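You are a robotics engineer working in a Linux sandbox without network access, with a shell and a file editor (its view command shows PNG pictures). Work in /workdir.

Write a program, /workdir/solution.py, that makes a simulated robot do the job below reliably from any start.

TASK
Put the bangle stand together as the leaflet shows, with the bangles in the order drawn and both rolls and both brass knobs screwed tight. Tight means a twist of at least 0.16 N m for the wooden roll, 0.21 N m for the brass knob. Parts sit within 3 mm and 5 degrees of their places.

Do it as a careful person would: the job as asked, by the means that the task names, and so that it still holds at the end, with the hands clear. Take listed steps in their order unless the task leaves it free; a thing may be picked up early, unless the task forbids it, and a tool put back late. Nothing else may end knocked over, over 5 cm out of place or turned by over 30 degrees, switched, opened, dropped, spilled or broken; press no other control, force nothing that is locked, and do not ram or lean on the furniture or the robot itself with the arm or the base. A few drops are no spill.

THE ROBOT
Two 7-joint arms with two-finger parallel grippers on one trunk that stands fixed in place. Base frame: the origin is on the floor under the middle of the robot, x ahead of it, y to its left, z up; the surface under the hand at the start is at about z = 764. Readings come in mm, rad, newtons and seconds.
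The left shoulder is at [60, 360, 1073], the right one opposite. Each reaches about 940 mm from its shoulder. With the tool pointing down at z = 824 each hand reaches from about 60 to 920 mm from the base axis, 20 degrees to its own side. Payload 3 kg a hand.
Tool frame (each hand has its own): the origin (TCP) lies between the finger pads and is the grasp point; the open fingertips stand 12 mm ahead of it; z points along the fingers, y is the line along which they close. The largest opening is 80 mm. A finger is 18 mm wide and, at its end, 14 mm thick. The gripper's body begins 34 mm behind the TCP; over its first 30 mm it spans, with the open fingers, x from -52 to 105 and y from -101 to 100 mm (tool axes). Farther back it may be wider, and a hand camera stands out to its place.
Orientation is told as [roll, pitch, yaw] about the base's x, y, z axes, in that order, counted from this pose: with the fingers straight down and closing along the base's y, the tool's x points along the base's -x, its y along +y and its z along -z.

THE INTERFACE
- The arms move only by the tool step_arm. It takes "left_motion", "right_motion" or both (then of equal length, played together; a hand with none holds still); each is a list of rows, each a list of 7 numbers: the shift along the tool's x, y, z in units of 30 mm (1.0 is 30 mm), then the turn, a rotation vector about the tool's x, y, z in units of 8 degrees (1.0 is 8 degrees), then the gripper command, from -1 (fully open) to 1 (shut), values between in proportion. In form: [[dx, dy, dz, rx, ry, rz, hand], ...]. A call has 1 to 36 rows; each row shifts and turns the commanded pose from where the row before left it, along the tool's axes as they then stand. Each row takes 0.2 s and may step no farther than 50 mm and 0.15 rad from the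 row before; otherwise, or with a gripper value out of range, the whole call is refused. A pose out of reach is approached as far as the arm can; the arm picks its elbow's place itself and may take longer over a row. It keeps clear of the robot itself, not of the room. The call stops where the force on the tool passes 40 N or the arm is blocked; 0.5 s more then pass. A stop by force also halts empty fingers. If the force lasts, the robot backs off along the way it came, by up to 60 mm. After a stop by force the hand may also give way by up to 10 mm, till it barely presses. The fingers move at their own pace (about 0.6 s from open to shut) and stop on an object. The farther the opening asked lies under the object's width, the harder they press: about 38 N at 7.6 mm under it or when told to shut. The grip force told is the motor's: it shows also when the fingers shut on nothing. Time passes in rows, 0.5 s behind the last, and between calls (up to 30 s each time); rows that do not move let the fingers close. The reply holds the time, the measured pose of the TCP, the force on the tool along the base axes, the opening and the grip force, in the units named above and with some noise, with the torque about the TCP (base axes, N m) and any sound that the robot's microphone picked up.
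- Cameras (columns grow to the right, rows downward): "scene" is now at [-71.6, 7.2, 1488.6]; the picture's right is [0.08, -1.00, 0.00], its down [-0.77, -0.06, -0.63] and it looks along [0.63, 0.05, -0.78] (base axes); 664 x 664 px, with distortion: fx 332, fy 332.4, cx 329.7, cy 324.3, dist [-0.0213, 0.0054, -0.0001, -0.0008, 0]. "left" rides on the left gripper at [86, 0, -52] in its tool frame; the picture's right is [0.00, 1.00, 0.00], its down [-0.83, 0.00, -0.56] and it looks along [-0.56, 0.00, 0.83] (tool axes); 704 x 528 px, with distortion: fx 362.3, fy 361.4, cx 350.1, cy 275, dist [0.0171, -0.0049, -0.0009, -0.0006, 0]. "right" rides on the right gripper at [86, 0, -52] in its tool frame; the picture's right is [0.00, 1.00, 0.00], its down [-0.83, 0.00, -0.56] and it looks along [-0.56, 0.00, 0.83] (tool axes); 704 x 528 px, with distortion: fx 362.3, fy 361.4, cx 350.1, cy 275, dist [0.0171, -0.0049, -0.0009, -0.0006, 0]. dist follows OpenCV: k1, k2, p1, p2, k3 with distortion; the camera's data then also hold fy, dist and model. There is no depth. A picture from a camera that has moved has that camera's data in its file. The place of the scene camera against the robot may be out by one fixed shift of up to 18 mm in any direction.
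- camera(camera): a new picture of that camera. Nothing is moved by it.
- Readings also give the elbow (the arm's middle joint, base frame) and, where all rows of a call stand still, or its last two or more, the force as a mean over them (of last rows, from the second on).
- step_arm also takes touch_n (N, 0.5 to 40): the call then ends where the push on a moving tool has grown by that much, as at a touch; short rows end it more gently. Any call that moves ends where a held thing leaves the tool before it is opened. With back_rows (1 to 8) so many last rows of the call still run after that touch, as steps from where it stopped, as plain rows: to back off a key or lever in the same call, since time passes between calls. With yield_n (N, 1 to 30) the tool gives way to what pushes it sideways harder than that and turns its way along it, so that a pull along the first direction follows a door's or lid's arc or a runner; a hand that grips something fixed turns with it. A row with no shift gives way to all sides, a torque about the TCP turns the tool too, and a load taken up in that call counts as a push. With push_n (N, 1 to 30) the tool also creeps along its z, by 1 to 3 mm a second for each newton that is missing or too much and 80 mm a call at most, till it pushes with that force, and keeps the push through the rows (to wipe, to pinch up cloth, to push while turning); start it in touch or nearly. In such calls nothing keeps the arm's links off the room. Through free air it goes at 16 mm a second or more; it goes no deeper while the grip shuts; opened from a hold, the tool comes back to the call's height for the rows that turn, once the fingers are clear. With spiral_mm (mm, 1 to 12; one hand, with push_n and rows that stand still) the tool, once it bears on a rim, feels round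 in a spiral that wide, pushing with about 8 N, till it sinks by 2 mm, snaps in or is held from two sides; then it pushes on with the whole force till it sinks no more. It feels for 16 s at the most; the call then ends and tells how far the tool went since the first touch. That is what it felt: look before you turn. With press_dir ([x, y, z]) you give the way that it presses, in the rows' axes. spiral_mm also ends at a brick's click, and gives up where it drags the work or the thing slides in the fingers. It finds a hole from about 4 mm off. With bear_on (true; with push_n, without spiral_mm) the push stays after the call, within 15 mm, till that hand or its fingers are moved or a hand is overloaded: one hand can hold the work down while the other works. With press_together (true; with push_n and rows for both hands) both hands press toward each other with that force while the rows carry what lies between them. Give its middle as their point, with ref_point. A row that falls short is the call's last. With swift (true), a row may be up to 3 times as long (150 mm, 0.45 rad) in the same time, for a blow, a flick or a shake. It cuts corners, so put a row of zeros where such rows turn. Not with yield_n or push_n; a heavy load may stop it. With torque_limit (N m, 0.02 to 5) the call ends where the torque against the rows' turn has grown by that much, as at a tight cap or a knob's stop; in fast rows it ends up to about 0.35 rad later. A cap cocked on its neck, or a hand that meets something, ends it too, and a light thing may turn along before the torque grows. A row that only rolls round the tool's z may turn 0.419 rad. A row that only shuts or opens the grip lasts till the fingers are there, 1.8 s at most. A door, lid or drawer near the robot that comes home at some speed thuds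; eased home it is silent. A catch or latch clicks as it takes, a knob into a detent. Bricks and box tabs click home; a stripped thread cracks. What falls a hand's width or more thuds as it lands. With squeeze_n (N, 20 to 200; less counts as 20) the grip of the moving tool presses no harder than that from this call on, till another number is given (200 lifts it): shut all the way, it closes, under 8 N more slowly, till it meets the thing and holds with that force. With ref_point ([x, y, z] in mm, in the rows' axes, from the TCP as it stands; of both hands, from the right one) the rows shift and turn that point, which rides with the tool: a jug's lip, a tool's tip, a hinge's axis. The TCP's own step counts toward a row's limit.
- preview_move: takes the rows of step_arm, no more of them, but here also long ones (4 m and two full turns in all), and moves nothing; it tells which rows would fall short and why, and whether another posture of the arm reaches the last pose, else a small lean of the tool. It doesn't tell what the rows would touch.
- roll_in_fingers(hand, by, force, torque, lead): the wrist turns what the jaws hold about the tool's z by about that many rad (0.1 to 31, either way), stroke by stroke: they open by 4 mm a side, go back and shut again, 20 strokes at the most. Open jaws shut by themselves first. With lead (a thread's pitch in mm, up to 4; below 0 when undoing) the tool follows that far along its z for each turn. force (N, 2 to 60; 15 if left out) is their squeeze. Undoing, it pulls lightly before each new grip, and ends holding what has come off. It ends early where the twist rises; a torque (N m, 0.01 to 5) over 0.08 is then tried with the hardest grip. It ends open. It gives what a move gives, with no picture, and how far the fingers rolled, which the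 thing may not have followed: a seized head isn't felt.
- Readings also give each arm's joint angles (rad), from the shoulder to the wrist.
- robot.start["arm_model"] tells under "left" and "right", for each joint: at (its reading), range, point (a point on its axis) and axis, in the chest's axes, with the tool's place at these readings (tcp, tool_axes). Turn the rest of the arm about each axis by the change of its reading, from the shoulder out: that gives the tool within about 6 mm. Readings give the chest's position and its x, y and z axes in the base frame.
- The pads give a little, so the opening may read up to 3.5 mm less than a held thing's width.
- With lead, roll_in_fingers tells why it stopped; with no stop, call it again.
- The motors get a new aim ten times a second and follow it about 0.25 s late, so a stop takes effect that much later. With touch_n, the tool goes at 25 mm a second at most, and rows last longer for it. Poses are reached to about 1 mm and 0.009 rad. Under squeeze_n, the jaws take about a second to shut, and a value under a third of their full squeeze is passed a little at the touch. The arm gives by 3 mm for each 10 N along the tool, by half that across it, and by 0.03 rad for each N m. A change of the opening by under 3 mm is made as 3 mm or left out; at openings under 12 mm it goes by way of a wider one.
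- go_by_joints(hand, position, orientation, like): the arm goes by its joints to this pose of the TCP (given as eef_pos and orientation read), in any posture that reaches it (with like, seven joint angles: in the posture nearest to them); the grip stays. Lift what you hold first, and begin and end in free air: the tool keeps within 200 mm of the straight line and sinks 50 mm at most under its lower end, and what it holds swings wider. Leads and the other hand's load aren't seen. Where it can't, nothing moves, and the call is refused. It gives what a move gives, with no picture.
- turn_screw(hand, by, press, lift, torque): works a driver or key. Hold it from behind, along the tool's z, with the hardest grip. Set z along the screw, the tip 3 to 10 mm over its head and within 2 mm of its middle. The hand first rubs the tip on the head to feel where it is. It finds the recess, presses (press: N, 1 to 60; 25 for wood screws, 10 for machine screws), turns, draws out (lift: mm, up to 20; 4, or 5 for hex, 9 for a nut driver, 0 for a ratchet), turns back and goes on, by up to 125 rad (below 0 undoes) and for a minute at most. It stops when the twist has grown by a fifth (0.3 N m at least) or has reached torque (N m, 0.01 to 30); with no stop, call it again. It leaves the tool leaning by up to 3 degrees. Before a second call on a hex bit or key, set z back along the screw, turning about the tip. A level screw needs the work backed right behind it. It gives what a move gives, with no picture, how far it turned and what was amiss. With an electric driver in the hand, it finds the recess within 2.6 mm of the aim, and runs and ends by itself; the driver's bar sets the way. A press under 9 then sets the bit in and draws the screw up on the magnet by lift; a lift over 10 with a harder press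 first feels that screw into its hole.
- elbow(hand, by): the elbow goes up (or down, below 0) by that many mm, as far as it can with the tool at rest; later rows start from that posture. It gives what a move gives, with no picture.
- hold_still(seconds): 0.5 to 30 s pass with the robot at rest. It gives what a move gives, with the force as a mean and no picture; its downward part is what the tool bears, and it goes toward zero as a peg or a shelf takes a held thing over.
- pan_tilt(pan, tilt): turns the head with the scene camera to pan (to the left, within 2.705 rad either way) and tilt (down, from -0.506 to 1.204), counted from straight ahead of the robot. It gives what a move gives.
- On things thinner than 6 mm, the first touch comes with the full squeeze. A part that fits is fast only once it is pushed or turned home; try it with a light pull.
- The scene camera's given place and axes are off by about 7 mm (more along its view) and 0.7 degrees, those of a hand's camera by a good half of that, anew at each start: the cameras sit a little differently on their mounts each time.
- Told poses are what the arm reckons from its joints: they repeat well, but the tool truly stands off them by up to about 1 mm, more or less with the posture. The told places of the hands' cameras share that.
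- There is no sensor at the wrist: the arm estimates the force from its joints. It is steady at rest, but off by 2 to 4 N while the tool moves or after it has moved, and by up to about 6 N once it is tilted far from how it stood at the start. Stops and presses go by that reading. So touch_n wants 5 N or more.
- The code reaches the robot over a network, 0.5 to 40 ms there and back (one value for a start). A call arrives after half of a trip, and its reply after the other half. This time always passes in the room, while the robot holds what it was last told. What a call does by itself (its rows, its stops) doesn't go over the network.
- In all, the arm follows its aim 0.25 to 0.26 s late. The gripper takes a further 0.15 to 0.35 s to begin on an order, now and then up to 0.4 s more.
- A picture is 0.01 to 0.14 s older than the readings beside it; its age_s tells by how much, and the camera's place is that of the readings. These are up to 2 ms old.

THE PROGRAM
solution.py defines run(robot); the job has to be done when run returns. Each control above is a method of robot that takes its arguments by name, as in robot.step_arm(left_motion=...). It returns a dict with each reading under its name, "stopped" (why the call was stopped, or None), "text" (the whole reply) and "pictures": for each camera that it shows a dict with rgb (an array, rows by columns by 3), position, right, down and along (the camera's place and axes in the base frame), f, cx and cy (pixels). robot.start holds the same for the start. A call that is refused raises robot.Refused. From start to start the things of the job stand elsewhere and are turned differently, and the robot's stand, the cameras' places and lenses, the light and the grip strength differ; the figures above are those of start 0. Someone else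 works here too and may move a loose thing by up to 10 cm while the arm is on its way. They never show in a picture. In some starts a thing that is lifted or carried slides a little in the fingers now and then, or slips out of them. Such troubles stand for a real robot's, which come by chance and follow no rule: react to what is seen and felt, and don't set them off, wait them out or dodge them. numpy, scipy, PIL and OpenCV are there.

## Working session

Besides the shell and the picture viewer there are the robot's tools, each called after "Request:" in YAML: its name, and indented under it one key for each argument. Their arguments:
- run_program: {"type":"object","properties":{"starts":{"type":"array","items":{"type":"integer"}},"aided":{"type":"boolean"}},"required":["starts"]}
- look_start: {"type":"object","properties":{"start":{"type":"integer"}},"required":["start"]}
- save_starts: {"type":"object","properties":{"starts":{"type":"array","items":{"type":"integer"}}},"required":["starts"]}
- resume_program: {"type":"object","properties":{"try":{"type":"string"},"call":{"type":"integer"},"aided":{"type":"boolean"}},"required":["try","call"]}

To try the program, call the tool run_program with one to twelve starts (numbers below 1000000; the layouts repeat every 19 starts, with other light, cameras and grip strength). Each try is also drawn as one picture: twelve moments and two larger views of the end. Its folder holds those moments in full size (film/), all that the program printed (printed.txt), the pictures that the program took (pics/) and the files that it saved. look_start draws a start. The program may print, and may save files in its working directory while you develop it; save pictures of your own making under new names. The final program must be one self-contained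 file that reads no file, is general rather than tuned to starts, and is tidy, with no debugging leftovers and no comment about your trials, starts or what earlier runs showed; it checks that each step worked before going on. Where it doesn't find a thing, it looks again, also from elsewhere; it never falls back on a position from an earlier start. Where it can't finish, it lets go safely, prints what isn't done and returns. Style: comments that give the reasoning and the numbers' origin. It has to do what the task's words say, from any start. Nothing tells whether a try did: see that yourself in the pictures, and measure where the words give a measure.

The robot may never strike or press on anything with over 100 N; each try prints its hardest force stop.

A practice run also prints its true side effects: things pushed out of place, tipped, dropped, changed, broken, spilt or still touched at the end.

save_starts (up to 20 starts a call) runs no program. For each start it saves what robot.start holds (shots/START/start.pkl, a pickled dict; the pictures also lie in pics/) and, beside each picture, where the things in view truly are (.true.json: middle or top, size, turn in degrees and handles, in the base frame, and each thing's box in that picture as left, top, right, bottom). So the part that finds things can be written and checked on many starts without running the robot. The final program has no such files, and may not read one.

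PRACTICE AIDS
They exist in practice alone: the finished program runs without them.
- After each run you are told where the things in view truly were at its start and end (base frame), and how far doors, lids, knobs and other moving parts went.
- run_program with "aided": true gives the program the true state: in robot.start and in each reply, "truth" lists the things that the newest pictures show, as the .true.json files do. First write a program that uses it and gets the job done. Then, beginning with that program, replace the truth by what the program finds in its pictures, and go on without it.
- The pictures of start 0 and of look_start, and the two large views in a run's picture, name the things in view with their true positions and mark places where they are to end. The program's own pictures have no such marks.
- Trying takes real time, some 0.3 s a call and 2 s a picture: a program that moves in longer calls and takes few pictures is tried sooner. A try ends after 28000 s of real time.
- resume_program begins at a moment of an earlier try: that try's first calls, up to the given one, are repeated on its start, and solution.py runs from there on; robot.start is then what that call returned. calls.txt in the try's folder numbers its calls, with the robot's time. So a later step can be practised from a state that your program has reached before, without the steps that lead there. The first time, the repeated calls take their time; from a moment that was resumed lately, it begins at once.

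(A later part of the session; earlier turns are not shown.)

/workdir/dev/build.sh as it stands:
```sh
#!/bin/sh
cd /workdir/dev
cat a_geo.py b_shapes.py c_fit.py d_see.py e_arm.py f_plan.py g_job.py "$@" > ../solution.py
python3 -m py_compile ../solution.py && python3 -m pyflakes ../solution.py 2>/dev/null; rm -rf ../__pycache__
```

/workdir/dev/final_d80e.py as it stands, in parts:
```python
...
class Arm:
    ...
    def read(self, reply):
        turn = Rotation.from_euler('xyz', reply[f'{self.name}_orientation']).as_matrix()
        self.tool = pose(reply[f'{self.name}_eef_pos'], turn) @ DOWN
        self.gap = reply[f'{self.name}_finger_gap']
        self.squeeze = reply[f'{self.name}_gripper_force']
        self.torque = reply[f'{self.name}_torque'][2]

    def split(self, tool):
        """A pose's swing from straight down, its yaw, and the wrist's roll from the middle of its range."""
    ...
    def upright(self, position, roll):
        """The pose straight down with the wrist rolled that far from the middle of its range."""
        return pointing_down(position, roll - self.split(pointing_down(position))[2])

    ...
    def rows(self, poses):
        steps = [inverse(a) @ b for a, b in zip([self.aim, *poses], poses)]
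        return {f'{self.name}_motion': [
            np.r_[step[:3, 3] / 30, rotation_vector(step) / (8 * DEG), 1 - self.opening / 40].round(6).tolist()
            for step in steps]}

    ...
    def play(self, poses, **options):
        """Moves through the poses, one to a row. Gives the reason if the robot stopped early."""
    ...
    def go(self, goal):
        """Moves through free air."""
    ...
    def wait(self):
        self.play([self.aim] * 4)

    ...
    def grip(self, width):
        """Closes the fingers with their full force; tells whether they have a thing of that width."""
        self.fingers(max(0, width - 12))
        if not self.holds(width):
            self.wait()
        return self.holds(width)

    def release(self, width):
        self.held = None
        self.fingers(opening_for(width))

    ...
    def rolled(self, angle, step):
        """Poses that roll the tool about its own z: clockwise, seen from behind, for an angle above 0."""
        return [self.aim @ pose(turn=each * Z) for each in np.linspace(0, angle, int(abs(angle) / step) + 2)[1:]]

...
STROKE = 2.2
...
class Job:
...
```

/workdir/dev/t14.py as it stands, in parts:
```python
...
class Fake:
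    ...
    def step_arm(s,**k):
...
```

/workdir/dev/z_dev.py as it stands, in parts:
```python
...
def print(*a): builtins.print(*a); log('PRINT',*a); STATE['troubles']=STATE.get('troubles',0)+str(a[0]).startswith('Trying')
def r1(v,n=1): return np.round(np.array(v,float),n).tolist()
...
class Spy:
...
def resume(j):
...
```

```bash
cd /workdir/runs/033_start268; head -12 printed.txt; cut -c1-220 log.txt | head -40; tail -25 log.txt | cut -c1-220; ls pics
```

```text
knob [600.1180811   24.67002951 869.89894876]
base[599.0, -28.0, 789.0]y-95.0 knob[605.0, 30.0, 882.0]y10.0
open z 890.3 aim 890.78 F [-2.1, 2.5, 0.3] T [-0.4, -0.05, -0.12] g 39.2 0.0 roll 2.203
gripped z 890.4 aim 890.78 F [-2.3, 2.4, 0.5] T [-0.43, -0.07, -0.14] g 27.0 23.5 roll 2.203
down0 z 890.3 aim 889.78 F [-2.6, 2.9, 3.1] T [-0.44, -0.06, -0.14] g 27.0 23.5 roll 2.203
down1 z 890.3 aim 888.78 F [-3.3, 3.2, 4.9] T [-0.42, -0.05, -0.15] g 27.0 23.3 roll 2.203
down2 z 890.3 aim 887.78 F [-3.9, 3.6, 6.9] T [-0.41, -0.02, -0.17] g 27.0 24.0 roll 2.203
down3 z 890.3 aim 886.78 F [-2.1, 3.3, 8.3] T [-0.41, -0.04, -0.17] g 27.0 24.1 roll 2.203
down4 z 890.3 aim 885.78 F [-5.1, 4.0, 10.8] T [-0.35, 0.01, -0.15] g 27.0 24.5 roll 2.203
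down5 z 890.3 aim 884.78 F [-2.4, 2.0, 11.9] T [-0.36, 0.03, -0.13] g 27.0 24.6 roll 2.2
down6 z 890.3 aim 883.78 F [-3.2, 4.1, 14.1] T [-0.33, 0.07, -0.13] g 27.0 23.8 roll 2.203
down7 z 890.3 aim 882.78 F [-3.7, 2.8, 15.8] T [-0.35, 0.07, -0.14] g 27.0 23.8 roll 2.202
[0 0] PRINT knob [600.1180811   24.67002951 869.89894876]
[1 1134]    . l 1 1s  [603.9, 29.3, 892.9] F [-0.2, 1.9, 2.6] Tz -0.08 g 39.2 0.0 q [0.9, 0.5, -0.3, 1.9, 0.2, 0.8, 0.5]  
[2 1134]   look 1 l[603.9, 29.3, 892.9] sw[1.0, -1.0] roll1.44
[2 1134]     fit1 base+roll+roll+bar 0.46 moved[2.8, 4.7, 0.0] 2.3deg base@[600.4, -28.6, 789.0] lean0.2 err[1.4, -0.6, 0.0] tilt0 yaw-95.0 hd-5.0
[2 1134]     fit1 roll+roll 0.79 moved[-0.7, 0.1, -0.2] 0.1deg base@[599.7, -28.5, 788.8] lean0.2 err[0.7, -0.5, -0.2] tilt0 yaw-95.0 hd-4.9
[2 1134]     fit1 base+roll+roll+bar 0.24 moved[-1.6, 2.4, -0.1] 5.5deg base@[590.0, -30.3, 788.9] lean0.0 err[-9.0, -2.3, -0.1] tilt0 yaw-95.0 hd-14.2
[2 1134]     fit1 base+roll+roll+bar 0.30 moved[4.2, 4.6, 0.5] 0.3deg base@[589.8, -26.9, 789.5] lean0.0 err[-9.2, 1.1, 0.5] tilt0 yaw-95.0 hd-14.3
[2 1134]     fit1 base+roll+roll+bar 0.25 moved[4.5, 5.0, -0.6] 0.3deg base@[584.3, -24.7, 788.4] lean0.1 err[-14.7, 3.3, -0.6] tilt0 yaw-95.0 hd-20.9
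[2 1134]     fit1 base+roll+roll+bar 0.19 moved[-2.9, 2.0, -0.4] 0.6deg base@[571.4, -25.2, 788.6] lean0.1 err[-27.6, 2.8, -0.4] tilt0 yaw-95.0 hd-26.1
[2 1134]     fit1 base+roll+roll+bar 0.21 moved[-0.7, 0.5, 0.3] 3.5deg base@[568.2, -23.7, 789.3] lean0.0 err[-30.8, 4.3, 0.3] tilt0 yaw-95.0 hd-29.2
[2 1134]     fit1 base+roll+roll+bar 0.17 moved[-2.8, 1.4, -0.3] 1.4deg base@[561.2, -19.3, 788.7] lean0.0 err[-37.8, 8.7, -0.3] tilt0 yaw-95.0 hd-37.2
[2 1134]     fit1 base+roll+roll+bar 0.16 moved[-4.1, -1.2, 0.0] 3.8deg base@[555.4, -17.9, 789.0] lean0.0 err[-43.6, 10.1, 0.0] tilt0 yaw-95.0 hd-40.8
[2 1134]     fit1 base+roll+roll+bar 0.21 moved[4.6, 3.9, 0.1] 1.1deg base@[559.9, -8.4, 789.1] lean0.0 err[-39.1, 19.6, 0.1] tilt0 yaw-95.0 hd-49.6
[2 1134]     fit1 base+roll+roll+bar 0.20 moved[3.4, 4.5, 0.6] 0.1deg base@[555.2, -2.9, 789.6] lean0.0 err[-43.8, 25.1, 0.6] tilt0 yaw-95.0 hd-56.6
[2 1134]     fit1 base+roll+roll+bar 0.16 moved[-0.2, 3.2, 0.2] 0.3deg base@[548.5, 1.1, 789.2] lean0.0 err[-50.5, 29.1, 0.2] tilt0 yaw-95.0 hd-62.4
[2 1134]     fit1 base+roll+roll+bar 0.20 moved[4.2, 4.6, 0.1] 0.2deg base@[550.3, 8.0, 789.1] lean0.0 err[-48.7, 36.0, 0.1] tilt0 yaw-95.0 hd-68.5
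[2 1134]     fit1 base+roll+roll+bar 0.19 moved[3.8, 4.5, 0.5] 0.1deg base@[548.0, 13.7, 789.5] lean0.0 err[-51.0, 41.7, 0.5] tilt0 yaw-95.0 hd-74.5
[2 1134]     fit1 base+roll+roll+bar 0.17 moved[0.7, 3.9, 0.4] 0.2deg base@[543.6, 19.0, 789.4] lean0.0 err[-55.4, 47.0, 0.4] tilt0 yaw-95.0 hd-80.9
[2 1134]     fit1 base+roll+roll+bar 0.15 moved[1.2, 5.0, 0.2] 1.0deg base@[543.4, 26.1, 789.2] lean0.0 err[-55.6, 54.1, 0.2] tilt0 yaw-95.0 hd-87.6
[2 1134]     fit1  0.53 moved[-0.2, 0.1, 0.1] 0.1deg knob@[604.5, 29.6, 881.4] lean0.2 err[-0.5, -0.4, -0.6] tilt0 yaw10.0 
[2 1134]  ONSTAND knob [-0.3, 0.1, 0.1] lean0.1 screwed0.00
[2 1134] PRINT base[599.0, -28.0, 789.0]y-95.0 knob[605.0, 30.0, 882.0]y10.0
[3 1138]    . l 6 5s  [604.5, 29.1, 890.3] F [-2.1, 2.6, 0.3] Tz -0.13 g 39.2 0.1 q [1.0, 0.5, -0.5, 1.9, 0.3, 0.8, 1.2]  
[4 1140]    . l 3 1s  [604.5, 29.1, 890.3] F [-2.1, 2.5, 0.3] Tz -0.12 g 39.2 0.0 q [1.0, 0.5, -0.5, 1.9, 0.3, 0.8, 1.2]  
[4 1140] PRINT open z 890.3 aim 890.78 F [-2.1, 2.5, 0.3] T [-0.4, -0.05, -0.12] g 39.2 0.0 roll 2.203
[5 1141]    . l 1 3s  [604.5, 29.0, 890.3] F [-2.3, 2.5, 0.6] Tz -0.14 g 27.0 23.8 q [1.0, 0.5, -0.5, 1.9, 0.3, 0.8, 1.2]  
[6 1142]    . l 3 5s  [604.5, 29.0, 890.4] F [-2.3, 2.4, 0.5] Tz -0.14 g 27.0 23.5 q [1.0, 0.5, -0.5, 1.9, 0.3, 0.8, 1.2]  
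[6 1142] PRINT gripped z 890.4 aim 890.78 F [-2.3, 2.4, 0.5] T [-0.43, -0.07, -0.14] g 27.0 23.5 roll 2.203
[7 1143]    . l 1 3s  [604.5, 29.0, 890.3] F [-2.7, 2.9, 2.9] Tz -0.14 g 27.0 23.6 q [1.0, 0.5, -0.5, 1.9, 0.3, 0.8, 1.2]  
[8 1144]    . l 3 5s  [604.5, 29.0, 890.3] F [-2.6, 2.9, 3.1] Tz -0.14 g 27.0 23.5 q [1.0, 0.5, -0.5, 1.9, 0.3, 0.8, 1.2]  
[8 1144] PRINT down0 z 890.3 aim 889.78 F [-2.6, 2.9, 3.1] T [-0.44, -0.06, -0.14] g 27.0 23.5 roll 2.203
[9 1145]    . l 1 3s  [604.5, 29.0, 890.3] F [-3.2, 3.4, 4.9] Tz -0.15 g 27.0 23.6 q [1.0, 0.5, -0.5, 1.9, 0.3, 0.8, 1.2]  
[10 1146]    . l 3 4s  [604.6, 29.0, 890.3] F [-3.3, 3.2, 4.9] Tz -0.15 g 27.0 23.3 q [1.0, 0.5, -0.5, 1.9, 0.3, 0.8, 1.2]  
[10 1146] PRINT down1 z 890.3 aim 888.78 F [-3.3, 3.2, 4.9] T [-0.42, -0.05, -0.15] g 27.0 23.3 roll 2.203
[11 1146]    . l 1 3s  [604.6, 29.0, 890.3] F [-4.0, 3.8, 6.8] Tz -0.15 g 27.0 23.4 q [1.0, 0.5, -0.5, 1.9, 0.3, 0.8, 1.2]  
[12 1148]    . l 3 5s  [604.6, 29.0, 890.3] F [-3.9, 3.6, 6.9] Tz -0.17 g 27.0 24.0 q [1.0, 0.5, -0.5, 1.9, 0.3, 0.8, 1.2]  
[12 1148] PRINT down2 z 890.3 aim 887.78 F [-3.9, 3.6, 6.9] T [-0.41, -0.02, -0.17] g 27.0 24.0 roll 2.203
[13 1148]    . l 1 3s  [604.5, 29.0, 890.3] F [-1.9, 3.2, 8.4] Tz -0.15 g 27.0 24.0 q [1.0, 0.5, -0.5, 1.9, 0.3, 0.8, 1.2]  
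[14 1149]    . l 3 6s  [604.5, 29.0, 890.3] F [-2.1, 3.3, 8.3] Tz -0.17 g 27.0 24.1 q [1.0, 0.5, -0.5, 1.9, 0.3, 0.8, 1.2]  
[14 1149] PRINT down3 z 890.3 aim 886.78 F [-2.1, 3.3, 8.3] T [-0.41, -0.04, -0.17] g 27.0 24.1 roll 2.203
[43 1177] PRINT rest z 890.2 aim 872.78 F [-7.2, 5.4, 34.3] T [-0.27, 0.14, -0.15] g 27.0 24.3 roll 2.201
[44 1178]    . l 3 4s  [606.3, 28.5, 890.1] F [-6.8, 5.3, 34.0] Tz -0.15 g 27.0 23.6 q [1.0, 0.5, -0.5, 1.9, 0.3, 0.8, 1.2]  
[44 1178] PRINT rest z 890.1 aim 872.78 F [-6.8, 5.3, 34.0] T [-0.26, 0.15, -0.15] g 27.0 23.6 roll 2.2
[45 1180]    . l 1 6s  [607.2, 28.8, 890.1] F [-0.6, 1.4, 0.9] Tz -0.12 g 39.0 0.0 q [1.0, 0.5, -0.5, 1.9, 0.3, 0.8, 1.2]  
[46 1181]    . l 3 1s  [607.3, 28.7, 890.3] F [-0.7, 1.4, 1.1] Tz -0.12 g 39.0 0.1 q [1.0, 0.5, -0.5, 1.9, 0.3, 0.8, 1.2]  
[46 1181] PRINT released z 890.3 aim 890.1 F [-0.7, 1.4, 1.1] T [-0.27, 0.06, -0.12] g 39.0 0.1 roll 2.2
[47 1182]    . l 1 1s  [602.4, 30.6, 880.1] F [-0.5, 0.9, 1.8] Tz -0.11 g 39.0 0.2 q [1.0, 0.6, -0.5, 1.9, 0.3, 0.8, 1.2]  
[48 1182]    . l 1 1s  [604.6, 29.4, 897.4] F [0.3, -0.3, 0.6] Tz -0.13 g 39.0 0.0 q [1.0, 0.5, -0.5, 1.9, 0.3, 0.8, 1.2]  
[49 1183]    . l 1 1s  [604.8, 29.6, 897.5] F [0.2, 0.0, 0.6] Tz -0.12 g 39.0 0.0 q [1.0, 0.5, -0.5, 1.9, 0.3, 0.8, 1.2]  
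[50 1183]   look 2 l[604.8, 29.6, 897.5] sw[-0.0, -0.0] roll2.20
[50 1183]     fit1 base+roll+roll+bar 0.34 moved[3.2, -0.5, 0.6] 0.6deg base@[602.9, -29.0, 789.6] lean0.2 err[0.9, -0.0, 0.6] tilt0 yaw-96.0 hd-5.5
[50 1183]     fit1 base+roll+roll+bar 0.22 moved[2.7, -0.7, -0.7] 0.3deg base@[596.4, -28.5, 788.3] lean0.1 err[-5.6, 0.5, -0.7] tilt0 yaw-96.0 hd-11.2
[50 1183]     fit1 base+roll+roll+bar 0.20 moved[0.4, 0.1, -0.2] 2.8deg base@[588.1, -26.2, 788.8] lean0.1 err[-13.9, 2.8, -0.2] tilt0 yaw-96.0 hd-19.7
[50 1183]     fit1 base+roll+roll+bar 0.18 moved[2.5, -0.6, -0.2] 0.6deg base@[584.5, -24.8, 788.8] lean0.0 err[-17.5, 4.2, -0.2] tilt0 yaw-96.0 hd-23.5
[50 1183]     fit1 base+roll+roll+bar 0.18 moved[-1.9, 2.2, 0.4] 0.9deg base@[574.5, -19.4, 789.4] lean0.1 err[-27.5, 9.6, 0.4] tilt0 yaw-96.0 hd-29.8
[50 1183]     fit1 base+roll+roll+bar 0.21 moved[0.5, 1.4, -0.6] 3.3deg base@[571.7, -17.0, 788.4] lean0.1 err[-30.3, 12.0, -0.6] tilt0 yaw-96.0 hd-38.2
[50 1183]     fit1 base+roll+roll+bar 0.22 moved[2.9, -1.5, 0.0] 0.2deg base@[569.3, -16.1, 789.0] lean0.0 err[-32.7, 12.9, 0.0] tilt0 yaw-96.0 hd-40.7
[50 1183]     fit1 base+roll+roll+bar 0.18 moved[3.0, -0.3, -0.4] 0.4deg base@[565.0, -10.7, 788.6] lean0.0 err[-37.0, 18.3, -0.4] tilt0 yaw-96.0 hd-47.3
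[50 1183]     fit1 base+roll+roll+bar 0.18 moved[3.3, -1.4, 0.3] 0.7deg base@[561.3, -7.1, 789.3] lean0.0 err[-40.7, 21.9, 0.3] tilt0 yaw-96.0 hd-52.2
[50 1183]     fit1 base+roll+roll+bar 0.13 moved[1.4, -4.4, 0.5] 2.3deg base@[556.0, -5.1, 789.5] lean0.0 err[-46.0, 23.9, 0.5] tilt0 yaw-96.0 hd-61.1
[50 1183]     fit1 base+roll+roll+bar 0.14 moved[2.7, 0.7, -0.2] 1.5deg base@[554.4, 5.4, 788.8] lean0.0 err[-47.6, 34.4, -0.2] tilt0 yaw-96.0 hd-66.4
[50 1183]     fit1 base+roll+roll+bar 0.13 moved[3.0, -0.1, 0.1] 0.7deg base@[552.4, 10.3, 789.1] lean0.0 err[-49.6, 39.3, 0.1] tilt0 yaw-96.0 hd-71.6
[50 1183]     fit1 base+roll+roll+bar 0.14 moved[2.9, 1.0, -0.0] 1.8deg base@[550.6, 17.2, 789.0] lean0.0 err[-51.4, 46.2, -0.0] tilt0 yaw-96.0 hd-78.7
[50 1183]     fit1 base+roll+roll+bar 0.14 moved[3.0, 1.9, 0.1] 2.8deg base@[549.5, 24.1, 789.1] lean0.0 err[-52.5, 53.1, 0.1] tilt0 yaw-96.0 hd-85.7
[50 1183]     fit1 base+roll+roll+bar 0.15 moved[3.1, 2.1, 0.2] 3.1deg base@[549.2, 30.4, 789.2] lean0.0 err[-52.8, 59.4, 0.2] tilt0 yaw-96.0 hd-92.0
891_left.json
891_left.png
893_left.json
893_left.png
942_left.json
942_left.png
```

View /workdir/runs/033_start268/film.png

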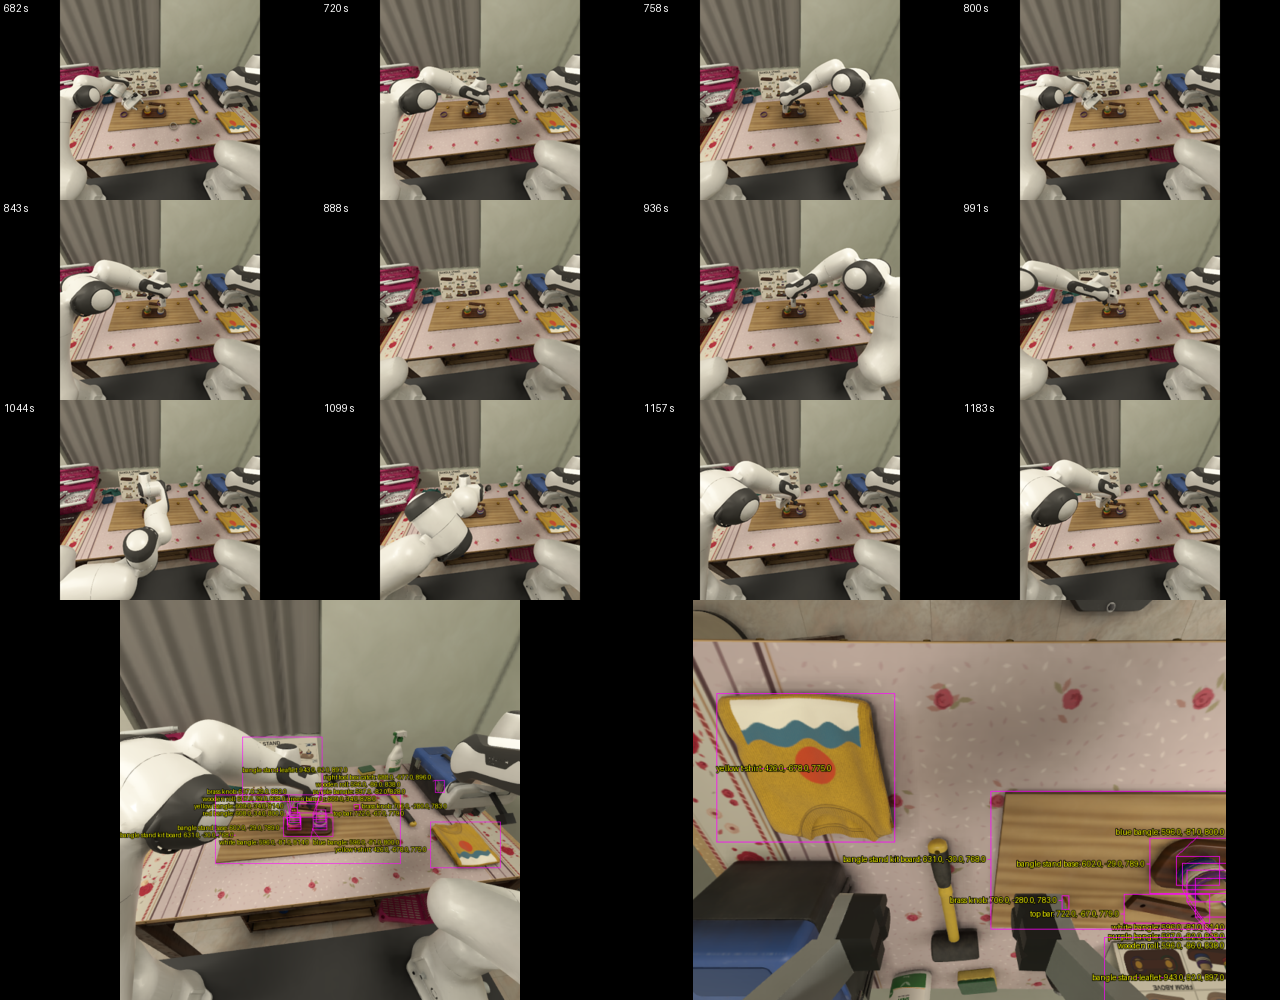

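```bash
cd /workdir/dev
cat > x_twist.py <<'EOF'


def yaws():
    return ' '.join(f"{t['name'][-4:]}{t['centre']}y{t['yaw']}" for t in STATE['truth'] or [] if t['name'].endswith(('knob','base','roll')) and t['centre'][2]>785)
def rd(arm,tag='',rep=None):
    rep=rep or arm.robot.step_arm(**arm.rows([arm.aim]*3)); arm.read(rep)
    print(tag,'xyz',r1(arm.tool[:3,3]),'F',rep[arm.name+'_wrist_force'],'Tz',rep[arm.name+'_torque'][2],'g',arm.gap,arm.squeeze,'roll',round(arm.split(arm.tool)[2],3))
def knob():
    return np.array([t for t in STATE['truth'] if t['name'].endswith('knob') and t['centre'][2]>850][0]['centre'])-11*Z
def shot(arm): arm.robot.camera(camera=arm.name); print('   ',yaws())
def run(robot):
    j=STATE['job']=Job(Spy(robot)); resume(j)
    arm=j.arms[0]; shot(arm)
    for push,h in ((20,17),(10,17)):
        arm.go(arm.upright(knob()+27*Z,STROKE)); shot(arm)
        arm.go(arm.upright(knob()+h*Z,STROKE)); rd(arm,'open'); arm.grip(28); rd(arm,'gripped')
        for i in range(14):
            rep=arm.robot.step_arm(**arm.rows(arm.rolled(0.03,1)*4),push_n=push); rd(arm,f'push{push} tw{i}',rep); arm.aim=arm.tool
            if i%4==3: shot(arm)
        arm.release(28); rd(arm,'released'); shot(arm)
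    arm.go(arm.upright(knob()+27*Z,1.0)); shot(arm)
    arm.go(arm.upright(knob()+15*Z,1.0))
    rep=robot.roll_in_fingers(hand='left',by=1.0,force=15,torque=0.3,lead=1.25); print(rep['text']); arm.read(rep); arm.aim=arm.tool
    shot(arm)
EOF
./build.sh z_dev.py x_twist.py
```

```text
(no output)
```

Request:
resume_program:
  try: "026_start268"
  call: 834
  aided: true

```text
start 268: the program ran to its end; ended at 1200 s after 60 calls; force stops 0; side effects: none; picture: runs/034_start268/film.png
truly, at the start (base frame, mm): bangle stand base middle [595.0, -30.0, 789.0], turned -90.0 degrees; top bar middle [719.0, -66.0, 779.0], turned -105.0 degrees; red bangle middle [610.0, -210.0, 780.0], turned -90.0 degrees; yellow bangle middle [520.0, 245.0, 780.0], turned -90.0 degrees; green bangle middle [469.0, -352.0, 780.0], turned 70.0 degrees; blue bangle middle [610.0, 150.0, 780.0], turned -90.0 degrees; white bangle middle [445.0, -175.0, 777.0], turned -88.0 degrees; purple bangle middle [615.0, 245.0, 780.0], turned -90.0 degrees; wooden roll middle [772.0, 74.0, 794.0], turned 157.0 degrees; wooden roll middle [765.0, -249.0, 794.0], turned 133.0 degrees; brass knob middle [705.0, 220.0, 783.0], turned -90.0 degrees; brass knob middle [705.0, -280.0, 783.0], turned -90.0 degrees; bangle stand kit board middle [630.0, -30.0, 768.0], turned -90.0 degrees; rubber mallet middle [710.0, -500.0, 793.0], turned 6.0 degrees; right tool box catch middle [688.0, -677.0, 896.0], turned to 0.0 degrees (shut 0.0, open 100.0)
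truly, at the end (base frame, mm): bangle stand base middle [558.0, -3.0, 789.0], turned -145.0 degrees; top bar middle [722.0, -67.0, 779.0], turned -105.0 degrees; red bangle middle [610.0, 32.0, 800.0], turned 178.0 degrees; yellow bangle middle [610.0, 31.0, 814.0], turned 141.0 degrees; green bangle middle [610.0, 32.0, 828.0], turned 101.0 degrees; blue bangle middle [515.0, -33.0, 800.0], turned 176.0 degrees; white bangle middle [515.0, -33.0, 814.0], turned -43.0 degrees; purple bangle middle [515.0, -35.0, 828.0], turned 128.0 degrees; wooden roll middle [606.0, 30.0, 838.0], turned 175.0 degrees; wooden roll middle [511.0, -36.0, 838.0], turned 117.0 degrees; brass knob middle [606.0, 30.0, 882.0], turned -87.0 degrees; brass knob middle [706.0, -281.0, 783.0], turned -90.0 degrees; bangle stand kit board middle [631.0, -30.0, 768.0], turned -90.0 degrees; bangle stand leaflet middle [943.0, 92.0, 897.0], turned -86.0 degrees; yellow t-shirt middle [426.0, -678.0, 775.0], its own corners (two of the hem, then the upper outer ends) [[536.0, -650.0, 777.0], [535.0, -725.0, 772.0], [456.0, -744.0, 773.0], [455.0, -614.0, 775.0]], the middle of its top edge [538.0, -673.0, 773.0], 29% lying open; right tool box catch middle [688.0, -677.0, 896.0], turned to 0.0 degrees (shut 0.0, open 100.0)
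truly, parts that move: right tool box catch turns from 0 (shut) to 100 (open) degrees: 0 at the start, 0 to 0 on the way, 0 at the end
5.0, 30.0, 882.0]y-12.0
push10 tw4 xyz [605.3, 29.4, 887.5] F [-3.1, 3.3, 9.7] Tz -0.06 g 27.0 24.2 roll 2.051
push10 tw5 xyz [605.1, 29.6, 887.2] F [-3.3, 3.2, 9.0] Tz -0.02 g 27.0 24.1 roll 2.025
push10 tw6 xyz [605.2, 29.7, 886.9] F [-1.9, 1.3, 10.3] Tz -0.04 g 27.0 24.5 roll 1.99
push10 tw7 xyz [605.2, 29.7, 886.7] F [-0.8, 1.6, 8.1] Tz -0.06 g 27.0 23.2 roll 1.964
    base[600.0, -28.0, 789.0]y-95.0 roll[605.0, 30.0, 838.0]y-135.0 roll[595.0, -86.0, 838.0]y167.0 knob[605.0, 30.0, 882.0]y-21.0
push10 tw8 xyz [605.6, 29.4, 886.6] F [-0.4, 1.7, 9.0] Tz -0.04 g 26.8 24.0 roll 1.934
push10 tw9 xyz [605.5, 29.4, 886.5] F [-1.2, 1.5, 10.0] Tz 0.0 g 26.8 24.0 roll 1.902
push10 tw10 xyz [605.6, 29.3, 886.3] F [-1.2, 3.2, 10.2] Tz 0.12 g 27.0 23.8 roll 1.875
push10 tw11 xyz [605.7, 29.3, 886.3] F [-1.1, 1.7, 10.4] Tz 0.05 g 27.0 24.6 roll 1.84
    base[600.0, -28.0, 789.0]y-95.0 roll[605.0, 30.0, 838.0]y-135.0 roll[595.0, -86.0, 838.0]y167.0 knob[605.0, 30.0, 882.0]y-28.0
push10 tw12 xyz [605.7, 29.3, 886.2] F [-0.6, 1.5, 10.2] Tz -0.02 g 27.0 24.1 roll 1.813
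push10 tw13 xyz [605.8, 29.3, 886.1] F [-1.5, 1.4, 8.7] Tz 0.13 g 27.0 23.9 roll 1.779
released xyz [605.8, 29.4, 886.1] F [-0.2, 0.9, -0.1] Tz -0.05 g 39.0 0.0 roll 1.778
    base[600.0, -28.0, 789.0]y-95.0 roll[605.0, 30.0, 838.0]y-135.0 roll[595.0, -86.0, 838.0]y167.0 knob[605.0, 30.0, 882.0]y-31.0
    base[600.0, -28.0, 789.0]y-95.0 roll[605.0, 30.0, 838.0]y-135.0 roll[595.0, -86.0, 838.0]y167.0 knob[605.0, 30.0, 882.0]y-31.0
time_s: 1199.6
left_eef_pos: [605.7, 29.9, 886.0]
left_orientation: [0.0, 0.0, -1.33]
left_wrist_force: [-1.1, -0.2, 0.7]
left_mean force: [-0.87, -0.05, 0.85]
left_torque: [-0.06, -0.06, -0.05]
left_finger_gap: 42.0
left_gripper_force: 0.1
left_joint angles: [0.421, 0.501, 0.133, 1.874, -0.091, 0.771, -0.726]
left_elbow: [260.0, 259.0, 1311.1]
right_eef_pos: [330.3, -482.3, 1075.0]
right_orientation: [-0.004, -0.002, -0.002]
right_wrist_force: [-1.7, -0.4, 0.4]
right_mean force: [-1.35, -0.16, 0.25]
right_torque: [0.1, -0.2, 0.04]
right_finger_gap: 43.0
right_gripper_force: 0.1
right_joint angles: [-0.396, -0.838, -0.024, 2.784, -0.023, 1.192, -0.405]
right_elbow: [-106.2, -292.9, 1346.1]
chest position: [-0.1, -0.0, 1073.0]
chest axes: [[1.0, 0.0, 0.0], [0.0, 1.0, 0.0], [0.0, 0.0, 1.0]]
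head pan, tilt: [-0.108, 0.677]
fingers rolled: 0.995
strokes: 1
    base[558.0, -3.0, 789.0]y-145.0 roll[606.0, 30.0, 838.0]y175.0 roll[511.0, -36.0, 838.0]y117.0 knob[606.0, 30.0, 882.0]y-87.0
```

```bash
cd /workdir/runs/034_start268; cat printed.txt | cut -c1-260
```

```text
    base[599.0, -28.0, 789.0]y-95.0 roll[605.0, 30.0, 838.0]y-135.0 roll[594.0, -86.0, 838.0]y167.0 knob[605.0, 30.0, 882.0]y10.0
    base[599.0, -28.0, 789.0]y-95.0 roll[605.0, 30.0, 838.0]y-135.0 roll[594.0, -86.0, 838.0]y167.0 knob[605.0, 30.0, 882.0]y10.0
open xyz [604.5, 30.1, 888.3] F [-0.5, -0.8, -0.9] Tz -0.03 g 39.2 0.1 roll 2.201
gripped xyz [604.6, 30.0, 888.4] F [-0.3, -0.9, -1.2] Tz -0.05 g 27.2 24.0 roll 2.201
push20 tw0 xyz [604.9, 30.5, 884.2] F [-6.8, 5.1, 18.2] Tz -0.16 g 27.0 23.6 roll 2.169
push20 tw1 xyz [605.0, 30.4, 884.1] F [-4.6, 4.7, 20.3] Tz -0.09 g 27.0 23.9 roll 2.142
push20 tw2 xyz [605.1, 30.3, 884.1] F [-4.7, 6.2, 19.0] Tz -0.09 g 27.0 24.0 roll 2.105
push20 tw3 xyz [605.3, 30.2, 884.1] F [-5.4, 5.4, 20.0] Tz -0.06 g 27.0 23.6 roll 2.076
    base[600.0, -28.0, 789.0]y-95.0 roll[604.0, 30.0, 838.0]y-135.0 roll[595.0, -86.0, 838.0]y167.0 knob[604.0, 30.0, 882.0]y10.0
push20 tw4 xyz [605.4, 30.1, 884.1] F [-6.4, 5.7, 20.9] Tz -0.06 g 27.0 24.3 roll 2.053
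push20 tw5 xyz [605.7, 29.9, 884.2] F [-5.1, 3.9, 18.8] Tz -0.09 g 27.0 23.8 roll 2.019
push20 tw6 xyz [605.8, 29.8, 884.2] F [-4.3, 5.3, 20.8] Tz -0.04 g 27.0 23.9 roll 1.992
push20 tw7 xyz [605.8, 29.7, 884.1] F [-3.0, 4.8, 19.8] Tz -0.08 g 27.0 24.1 roll 1.962
    base[600.0, -28.0, 789.0]y-95.0 roll[605.0, 29.0, 838.0]y-135.0 roll[595.0, -86.0, 838.0]y167.0 knob[605.0, 29.0, 882.0]y3.0
push20 tw8 xyz [606.0, 29.6, 884.1] F [-5.6, 5.2, 20.8] Tz 0.01 g 27.0 24.4 roll 1.931
push20 tw9 xyz [606.0, 29.6, 884.1] F [-1.9, 3.0, 18.5] Tz -0.05 g 27.0 24.1 roll 1.901
push20 tw10 xyz [606.1, 29.6, 884.0] F [-2.3, 1.6, 19.0] Tz -0.08 g 27.0 24.1 roll 1.868
push20 tw11 xyz [606.2, 29.5, 884.0] F [-3.9, 2.2, 20.8] Tz -0.07 g 26.8 23.9 roll 1.843
    base[600.0, -28.0, 789.0]y-95.0 roll[605.0, 29.0, 838.0]y-135.0 roll[595.0, -86.0, 838.0]y167.0 knob[605.0, 29.0, 882.0]y-3.0
push20 tw12 xyz [606.2, 29.6, 883.9] F [-2.8, 1.6, 18.8] Tz -0.08 g 26.8 23.8 roll 1.808
push20 tw13 xyz [606.3, 29.4, 883.8] F [-3.1, 0.8, 20.5] Tz -0.14 g 26.8 23.8 roll 1.78
released xyz [606.1, 29.5, 883.9] F [-1.7, -0.8, 0.5] Tz -0.18 g 38.8 0.0 roll 1.779
    base[600.0, -28.0, 789.0]y-95.0 roll[605.0, 29.0, 838.0]y-135.0 roll[595.0, -86.0, 838.0]y167.0 knob[605.0, 29.0, 882.0]y-6.0
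    base[600.0, -28.0, 789.0]y-95.0 roll[605.0, 29.0, 838.0]y-135.0 roll[595.0, -86.0, 838.0]y167.0 knob[605.0, 29.0, 882.0]y-6.0
open xyz [604.9, 29.6, 887.7] F [0.2, 0.9, 2.2] Tz -0.08 g 38.8 0.0 roll 2.194
gripped xyz [604.9, 29.5, 887.8] F [0.2, 0.8, 2.5] Tz -0.07 g 27.0 24.0 roll 2.194
push10 tw0 xyz [605.0, 29.5, 887.7] F [-2.8, 3.0, 10.3] Tz -0.06 g 27.0 23.5 roll 2.169
push10 tw1 xyz [605.1, 29.5, 887.7] F [-4.1, 2.1, 10.1] Tz -0.1 g 27.0 24.2 roll 2.138
push10 tw2 xyz [605.2, 29.5, 887.7] F [-2.3, 1.7, 8.4] Tz -0.03 g 27.0 24.0 roll 2.109
push10 tw3 xyz [605.2, 29.4, 887.6] F [-2.8, 2.7, 9.1] Tz -0.05 g 27.0 24.0 roll 2.08
    base[600.0, -28.0, 789.0]y-95.0 roll[605.0, 30.0, 838.0]y-135.0 roll[595.0, -86.0, 838.0]y167.0 knob[605.0, 30.0, 882.0]y-12.0
push10 tw4 xyz [605.3, 29.4, 887.5] F [-3.1, 3.3, 9.7] Tz -0.06 g 27.0 24.2 roll 2.051
push10 tw5 xyz [605.1, 29.6, 887.2] F [-3.3, 3.2, 9.0] Tz -0.02 g 27.0 24.1 roll 2.025
push10 tw6 xyz [605.2, 29.7, 886.9] F [-1.9, 1.3, 10.3] Tz -0.04 g 27.0 24.5 roll 1.99
push10 tw7 xyz [605.2, 29.7, 886.7] F [-0.8, 1.6, 8.1] Tz -0.06 g 27.0 23.2 roll 1.964
    base[600.0, -28.0, 789.0]y-95.0 roll[605.0, 30.0, 838.0]y-135.0 roll[595.0, -86.0, 838.0]y167.0 knob[605.0, 30.0, 882.0]y-21.0
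push10 tw8 xyz [605.6, 29.4, 886.6] F [-0.4, 1.7, 9.0] Tz -0.04 g 26.8 24.0 roll 1.934
push10 tw9 xyz [605.5, 29.4, 886.5] F [-1.2, 1.5, 10.0] Tz 0.0 g 26.8 24.0 roll 1.902
push10 tw10 xyz [605.6, 29.3, 886.3] F [-1.2, 3.2, 10.2] Tz 0.12 g 27.0 23.8 roll 1.875
push10 tw11 xyz [605.7, 29.3, 886.3] F [-1.1, 1.7, 10.4] Tz 0.05 g 27.0 24.6 roll 1.84
    base[600.0, -28.0, 789.0]y-95.0 roll[605.0, 30.0, 838.0]y-135.0 roll[595.0, -86.0, 838.0]y167.0 knob[605.0, 30.0, 882.0]y-28.0
push10 tw12 xyz [605.7, 29.3, 886.2] F [-0.6, 1.5, 10.2] Tz -0.02 g 27.0 24.1 roll 1.813
push10 tw13 xyz [605.8, 29.3, 886.1] F [-1.5, 1.4, 8.7] Tz 0.13 g 27.0 23.9 roll 1.779
released xyz [605.8, 29.4, 886.1] F [-0.2, 0.9, -0.1] Tz -0.05 g 39.0 0.0 roll 1.778
    base[600.0, -28.0, 789.0]y-95.0 roll[605.0, 30.0, 838.0]y-135.0 roll[595.0, -86.0, 838.0]y167.0 knob[605.0, 30.0, 882.0]y-31.0
    base[600.0, -28.0, 789.0]y-95.0 roll[605.0, 30.0, 838.0]y-135.0 roll[595.0, -86.0, 838.0]y167.0 knob[605.0, 30.0, 882.0]y-31.0
time_s: 1199.6
left_eef_pos: [605.7, 29.9, 886.0]
left_orientation: [0.0, 0.0, -1.33]
left_wrist_force: [-1.1, -0.2, 0.7]
left_mean force: [-0.87, -0.05, 0.85]
left_torque: [-0.06, -0.06, -0.05]
left_finger_gap: 42.0
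left_gripper_force: 0.1
left_joint angles: [0.421, 0.501, 0.133, 1.874, -0.091, 0.771, -0.726]
left_elbow: [260.0, 259.0, 1311.1]
right_eef_pos: [330.3, -482.3, 1075.0]
right_orientation: [-0.004, -0.002, -0.002]
right_wrist_force: [-1.7, -0.4, 0.4]
right_mean force: [-1.35, -0.16, 0.25]
right_torque: [0.1, -0.2, 0.04]
right_finger_gap: 43.0
right_gripper_force: 0.1
right_joint angles: [-0.396, -0.838, -0.024, 2.784, -0.023, 1.192, -0.405]
right_elbow: [-106.2, -292.9, 1346.1]
chest position: [-0.1, -0.0, 1073.0]
chest axes: [[1.0, 0.0, 0.0], [0.0, 1.0, 0.0], [0.0, 0.0, 1.0]]
head pan, tilt: [-0.108, 0.677]
fingers rolled: 0.995
strokes: 1
    base[558.0, -3.0, 789.0]y-145.0 roll[606.0, 30.0, 838.0]y175.0 roll[511.0, -36.0, 838.0]y117.0 knob[606.0, 30.0, 882.0]y-87.0
```

```bash
cd /workdir/dev
cat > x_twist.py <<'EOF'


def rel():
    T=STATE['truth']; k=[t for t in T if t['name'].endswith('knob') and t['centre'][2]>850][0]; b=[t for t in T if t['name'].endswith('base')][0]
    return f"knob {k['yaw']} base {b['yaw']} rel {k['yaw']-b['yaw']}"
def knob():
    return np.array([t for t in STATE['truth'] if t['name'].endswith('knob') and t['centre'][2]>850][0]['centre'])-11*Z
def shot(arm): arm.robot.camera(camera=arm.name); return rel()
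def run(robot):
    j=STATE['job']=Job(Spy(robot)); resume(j); STATE['limit']=3000
    arm=j.arms[0]; shot(arm)
    for push,h,n in ((10,17,42),(20,17,30),(30,17,30),(20,13,24)):
        arm.go(arm.upright(knob()+27*Z,STROKE)); shot(arm)
        arm.go(arm.upright(knob()+h*Z,STROKE)); arm.grip(28); print('push',push,'h',h,rel())
        T=[];G=[]
        for i in range(n):
            arm.play(arm.rolled(0.04,1)*3,push_n=push); T.append(arm.torque); G.append(arm.gap)
            if i%6==5: print('  ',T[-6:],'mean',round(np.mean(T[-6:]),3),'gap',G[-6:],'z',round(arm.tool[2,3],1),shot(arm))
        arm.release(28); arm.wait(); print('  released',arm.torque,shot(arm))
EOF
./build.sh z_dev.py x_twist.py
```

```text
(no output)
```

Request:
resume_program:
  try: "026_start268"
  call: 834
  aided: true

```text
start 268: the program crashed; ended at 1276 s after 145 calls; force stops 0; side effects: none; picture: runs/035_start268/film.png
truly, at the start (base frame, mm): bangle stand base middle [595.0, -30.0, 789.0], turned -90.0 degrees; top bar middle [719.0, -66.0, 779.0], turned -105.0 degrees; red bangle middle [610.0, -210.0, 780.0], turned -90.0 degrees; yellow bangle middle [520.0, 245.0, 780.0], turned -90.0 degrees; green bangle middle [469.0, -352.0, 780.0], turned 70.0 degrees; blue bangle middle [610.0, 150.0, 780.0], turned -90.0 degrees; white bangle middle [445.0, -175.0, 777.0], turned -88.0 degrees; purple bangle middle [615.0, 245.0, 780.0], turned -90.0 degrees; wooden roll middle [772.0, 74.0, 794.0], turned 157.0 degrees; wooden roll middle [765.0, -249.0, 794.0], turned 133.0 degrees; brass knob middle [705.0, 220.0, 783.0], turned -90.0 degrees; brass knob middle [705.0, -280.0, 783.0], turned -90.0 degrees; bangle stand kit board middle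 [630.0, -30.0, 768.0], turned -90.0 degrees; rubber mallet middle [710.0, -500.0, 793.0], turned 6.0 degrees; right tool box catch middle [688.0, -677.0, 896.0], turned to 0.0 degrees (shut 0.0, open 100.0)
truly, at the end (base frame, mm): bangle stand base middle [650.0, -17.0, 789.0], turned -58.0 degrees; top bar middle [760.0, -69.0, 779.0], turned -84.0 degrees; red bangle middle [620.0, 35.0, 800.0], turned -93.0 degrees; yellow bangle middle [621.0, 34.0, 814.0], turned -127.0 degrees; green bangle middle [621.0, 32.0, 828.0], turned -165.0 degrees; blue bangle middle [680.0, -63.0, 800.0], turned -95.0 degrees; white bangle middle [683.0, -69.0, 814.0], turned 45.0 degrees; purple bangle middle [685.0, -67.0, 828.0], turned -142.0 degrees; wooden roll middle [619.0, 33.0, 838.0], turned -98.0 degrees; wooden roll middle [680.0, -66.0, 838.0], turned -157.0 degrees; brass knob middle [619.0, 33.0, 882.0], turned -10.0 degrees; brass knob middle [706.0, -281.0, 783.0], turned -90.0 degrees; bangle stand kit board middle [632.0, -31.0, 768.0], turned -90.0 degrees; bangle stand leaflet middle [943.0, 92.0, 897.0], turned -86.0 degrees; yellow t-shirt middle [426.0, -678.0, 775.0], its own corners (two of the hem, then the upper outer ends) [[536.0, -650.0, 777.0], [535.0, -725.0, 772.0], [456.0, -744.0, 773.0], [455.0, -614.0, 775.0]], the middle of its top edge [538.0, -673.0, 773.0], 29% lying open; right tool box catch middle [688.0, -677.0, 896.0], turned to 0.0 degrees (shut 0.0, open 100.0)
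truly, parts that move: right tool box catch turns from 0 (shut) to 100 (open) degrees: 0 at the start, 0 to 0 on the way, 0 at the end
 knob -42.0 base -95.0 rel 53.0
   [0.07, 0.1, 0.14, 0.22, 0.25, 0.19] mean 0.162 gap [26.0, 26.0, 26.0, 26.2, 26.2, 26.5] z 884.1 knob -49.0 base -97.0 rel 48.0
   [0.15, 0.18, 0.27, 0.14, 0.16, 0.14] mean 0.173 gap [26.8, 26.8, 27.0, 27.2, 27.2, 27.5] z 884.2 knob -49.0 base -97.0 rel 48.0
  released -0.05 knob -49.0 base -97.0 rel 48.0
push 20 h 17 knob -49.0 base -97.0 rel 48.0
   [0.02, 0.11, 0.11, 0.12, 0.14, 0.16] mean 0.11 gap [27.2, 27.5, 27.5, 27.5, 27.5, 27.5] z 884.0 knob -49.0 base -97.0 rel 48.0
   [0.12, 0.16, 0.11, 0.14, 0.07, 0.1] mean 0.117 gap [27.2, 27.0, 27.0, 26.8, 26.5, 26.5] z 884.0 knob -49.0 base -97.0 rel 48.0
   [0.05, 0.13, 0.01, 0.15, 0.1, 0.08] mean 0.087 gap [26.2, 26.2, 26.2, 26.5, 26.5, 26.8] z 884.0 knob -50.0 base -97.0 rel 47.0
   [0.29, 0.26, 0.24, 0.09, 0.0, -0.04] mean 0.14 gap [27.0, 27.2, 27.2, 27.5, 27.5, 27.5] z 884.0 knob -50.0 base -98.0 rel 48.0
   [-0.11, -0.14, -0.09, -0.07, -0.1, -0.05] mean -0.093 gap [27.5, 27.5, 27.2, 27.0, 27.0, 26.8] z 884.0 knob -50.0 base -98.0 rel 48.0
  released -0.15 knob -50.0 base -98.0 rel 48.0
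push 30 h 17 knob -50.0 base -98.0 rel 48.0
   [0.09, 0.35, 0.36, 0.46, 0.8, 0.8] mean 0.477 gap [27.5, 27.8, 28.0, 28.0, 28.0, 28.0] z 878.6 knob -51.0 base -99.0 rel 48.0
   [0.77, 0.71, 0.81, 0.69, 0.8, 0.76] mean 0.757 gap [28.0, 27.8, 27.5, 27.5, 27.5, 27.5] z 878.7 knob -55.0 base -103.0 rel 48.0
   [-0.26, 0.05, 0.14, 0.2, 0.22, 0.49] mean 0.14 gap [27.0, 26.8, 26.5, 26.2, 26.0, 26.0] z 871.3 knob -57.0 base -105.0 rel 48.0
   [0.49, 0.68, 0.64, 0.47, 0.57, 0.54] mean 0.565 gap [26.2, 26.5, 26.8, 27.0, 27.2, 27.5] z 871.0 knob -58.0 base -106.0 rel 48.0
   [0.61, 0.24, 0.22, 0.17, 0.13, 0.21] mean 0.263 gap [27.5, 27.2, 27.2, 27.2, 26.8, 26.5] z 871.0 knob -59.0 base -107.0 rel 48.0
  released 0.0 knob -59.0 base -107.0 rel 48.0
Traceback (most recent call last):
  File "solution.py", line 2017, in run
    arm.go(arm.upright(knob()+27*Z,STROKE)); shot(arm)
    ~~~~~~^^^^^^^^^^^^^^^^^^^^^^^^^^^^^^^^^
  File "solution.py", line 914, in go
    raise Trouble(f'the {self.name} arm was stopped on its way ({stop})')
<run_path>.Trouble: the left arm was stopped on its way (stopped in row 1 (left hand): the held thing left the tool; the commanded pose is now the measured one)
```

```bash
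cd /workdir/runs/035_start268; cat printed.txt | cut -c1-260
```

```text
push 10 h 17 knob 10.0 base -95.0 rel 105.0
   [-0.03, -0.02, -0.1, -0.11, -0.07, -0.11] mean -0.073 gap [27.2, 27.0, 27.0, 27.0, 27.0, 27.0] z 885.4 knob 4.0 base -95.0 rel 99.0
   [-0.09, -0.13, -0.08, -0.05, -0.08, 0.03] mean -0.067 gap [26.8, 26.8, 26.8, 26.8, 26.8, 26.8] z 885.0 knob -9.0 base -95.0 rel 86.0
   [-0.01, 0.02, -0.07, -0.03, -0.01, 0.0] mean -0.017 gap [26.8, 26.8, 26.8, 26.5, 26.5, 26.5] z 884.2 knob -22.0 base -95.0 rel 73.0
   [-0.04, -0.06, 0.0, 0.06, 0.09, 0.04] mean 0.015 gap [26.5, 26.5, 26.5, 26.5, 26.5, 26.5] z 884.1 knob -33.0 base -95.0 rel 62.0
   [0.14, 0.21, 0.12, 0.14, 0.12, 0.19] mean 0.153 gap [26.2, 26.2, 26.2, 26.2, 26.2, 26.0] z 884.2 knob -42.0 base -95.0 rel 53.0
   [0.07, 0.1, 0.14, 0.22, 0.25, 0.19] mean 0.162 gap [26.0, 26.0, 26.0, 26.2, 26.2, 26.5] z 884.1 knob -49.0 base -97.0 rel 48.0
   [0.15, 0.18, 0.27, 0.14, 0.16, 0.14] mean 0.173 gap [26.8, 26.8, 27.0, 27.2, 27.2, 27.5] z 884.2 knob -49.0 base -97.0 rel 48.0
  released -0.05 knob -49.0 base -97.0 rel 48.0
push 20 h 17 knob -49.0 base -97.0 rel 48.0
   [0.02, 0.11, 0.11, 0.12, 0.14, 0.16] mean 0.11 gap [27.2, 27.5, 27.5, 27.5, 27.5, 27.5] z 884.0 knob -49.0 base -97.0 rel 48.0
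   [0.12, 0.16, 0.11, 0.14, 0.07, 0.1] mean 0.117 gap [27.2, 27.0, 27.0, 26.8, 26.5, 26.5] z 884.0 knob -49.0 base -97.0 rel 48.0
   [0.05, 0.13, 0.01, 0.15, 0.1, 0.08] mean 0.087 gap [26.2, 26.2, 26.2, 26.5, 26.5, 26.8] z 884.0 knob -50.0 base -97.0 rel 47.0
   [0.29, 0.26, 0.24, 0.09, 0.0, -0.04] mean 0.14 gap [27.0, 27.2, 27.2, 27.5, 27.5, 27.5] z 884.0 knob -50.0 base -98.0 rel 48.0
   [-0.11, -0.14, -0.09, -0.07, -0.1, -0.05] mean -0.093 gap [27.5, 27.5, 27.2, 27.0, 27.0, 26.8] z 884.0 knob -50.0 base -98.0 rel 48.0
  released -0.15 knob -50.0 base -98.0 rel 48.0
push 30 h 17 knob -50.0 base -98.0 rel 48.0
   [0.09, 0.35, 0.36, 0.46, 0.8, 0.8] mean 0.477 gap [27.5, 27.8, 28.0, 28.0, 28.0, 28.0] z 878.6 knob -51.0 base -99.0 rel 48.0
   [0.77, 0.71, 0.81, 0.69, 0.8, 0.76] mean 0.757 gap [28.0, 27.8, 27.5, 27.5, 27.5, 27.5] z 878.7 knob -55.0 base -103.0 rel 48.0
   [-0.26, 0.05, 0.14, 0.2, 0.22, 0.49] mean 0.14 gap [27.0, 26.8, 26.5, 26.2, 26.0, 26.0] z 871.3 knob -57.0 base -105.0 rel 48.0
   [0.49, 0.68, 0.64, 0.47, 0.57, 0.54] mean 0.565 gap [26.2, 26.5, 26.8, 27.0, 27.2, 27.5] z 871.0 knob -58.0 base -106.0 rel 48.0
   [0.61, 0.24, 0.22, 0.17, 0.13, 0.21] mean 0.263 gap [27.5, 27.2, 27.2, 27.2, 26.8, 26.5] z 871.0 knob -59.0 base -107.0 rel 48.0
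  released 0.0 knob -59.0 base -107.0 rel 48.0
Traceback (most recent call last):
  File "solution.py", line 2017, in run
    arm.go(arm.upright(knob()+27*Z,STROKE)); shot(arm)
    ~~~~~~^^^^^^^^^^^^^^^^^^^^^^^^^^^^^^^^^
  File "solution.py", line 914, in go
    raise Trouble(f'the {self.name} arm was stopped on its way ({stop})')
<run_path>.Trouble: the left arm was stopped on its way (stopped in row 1 (left hand): the held thing left the tool; the commanded pose is now the measured one)
```

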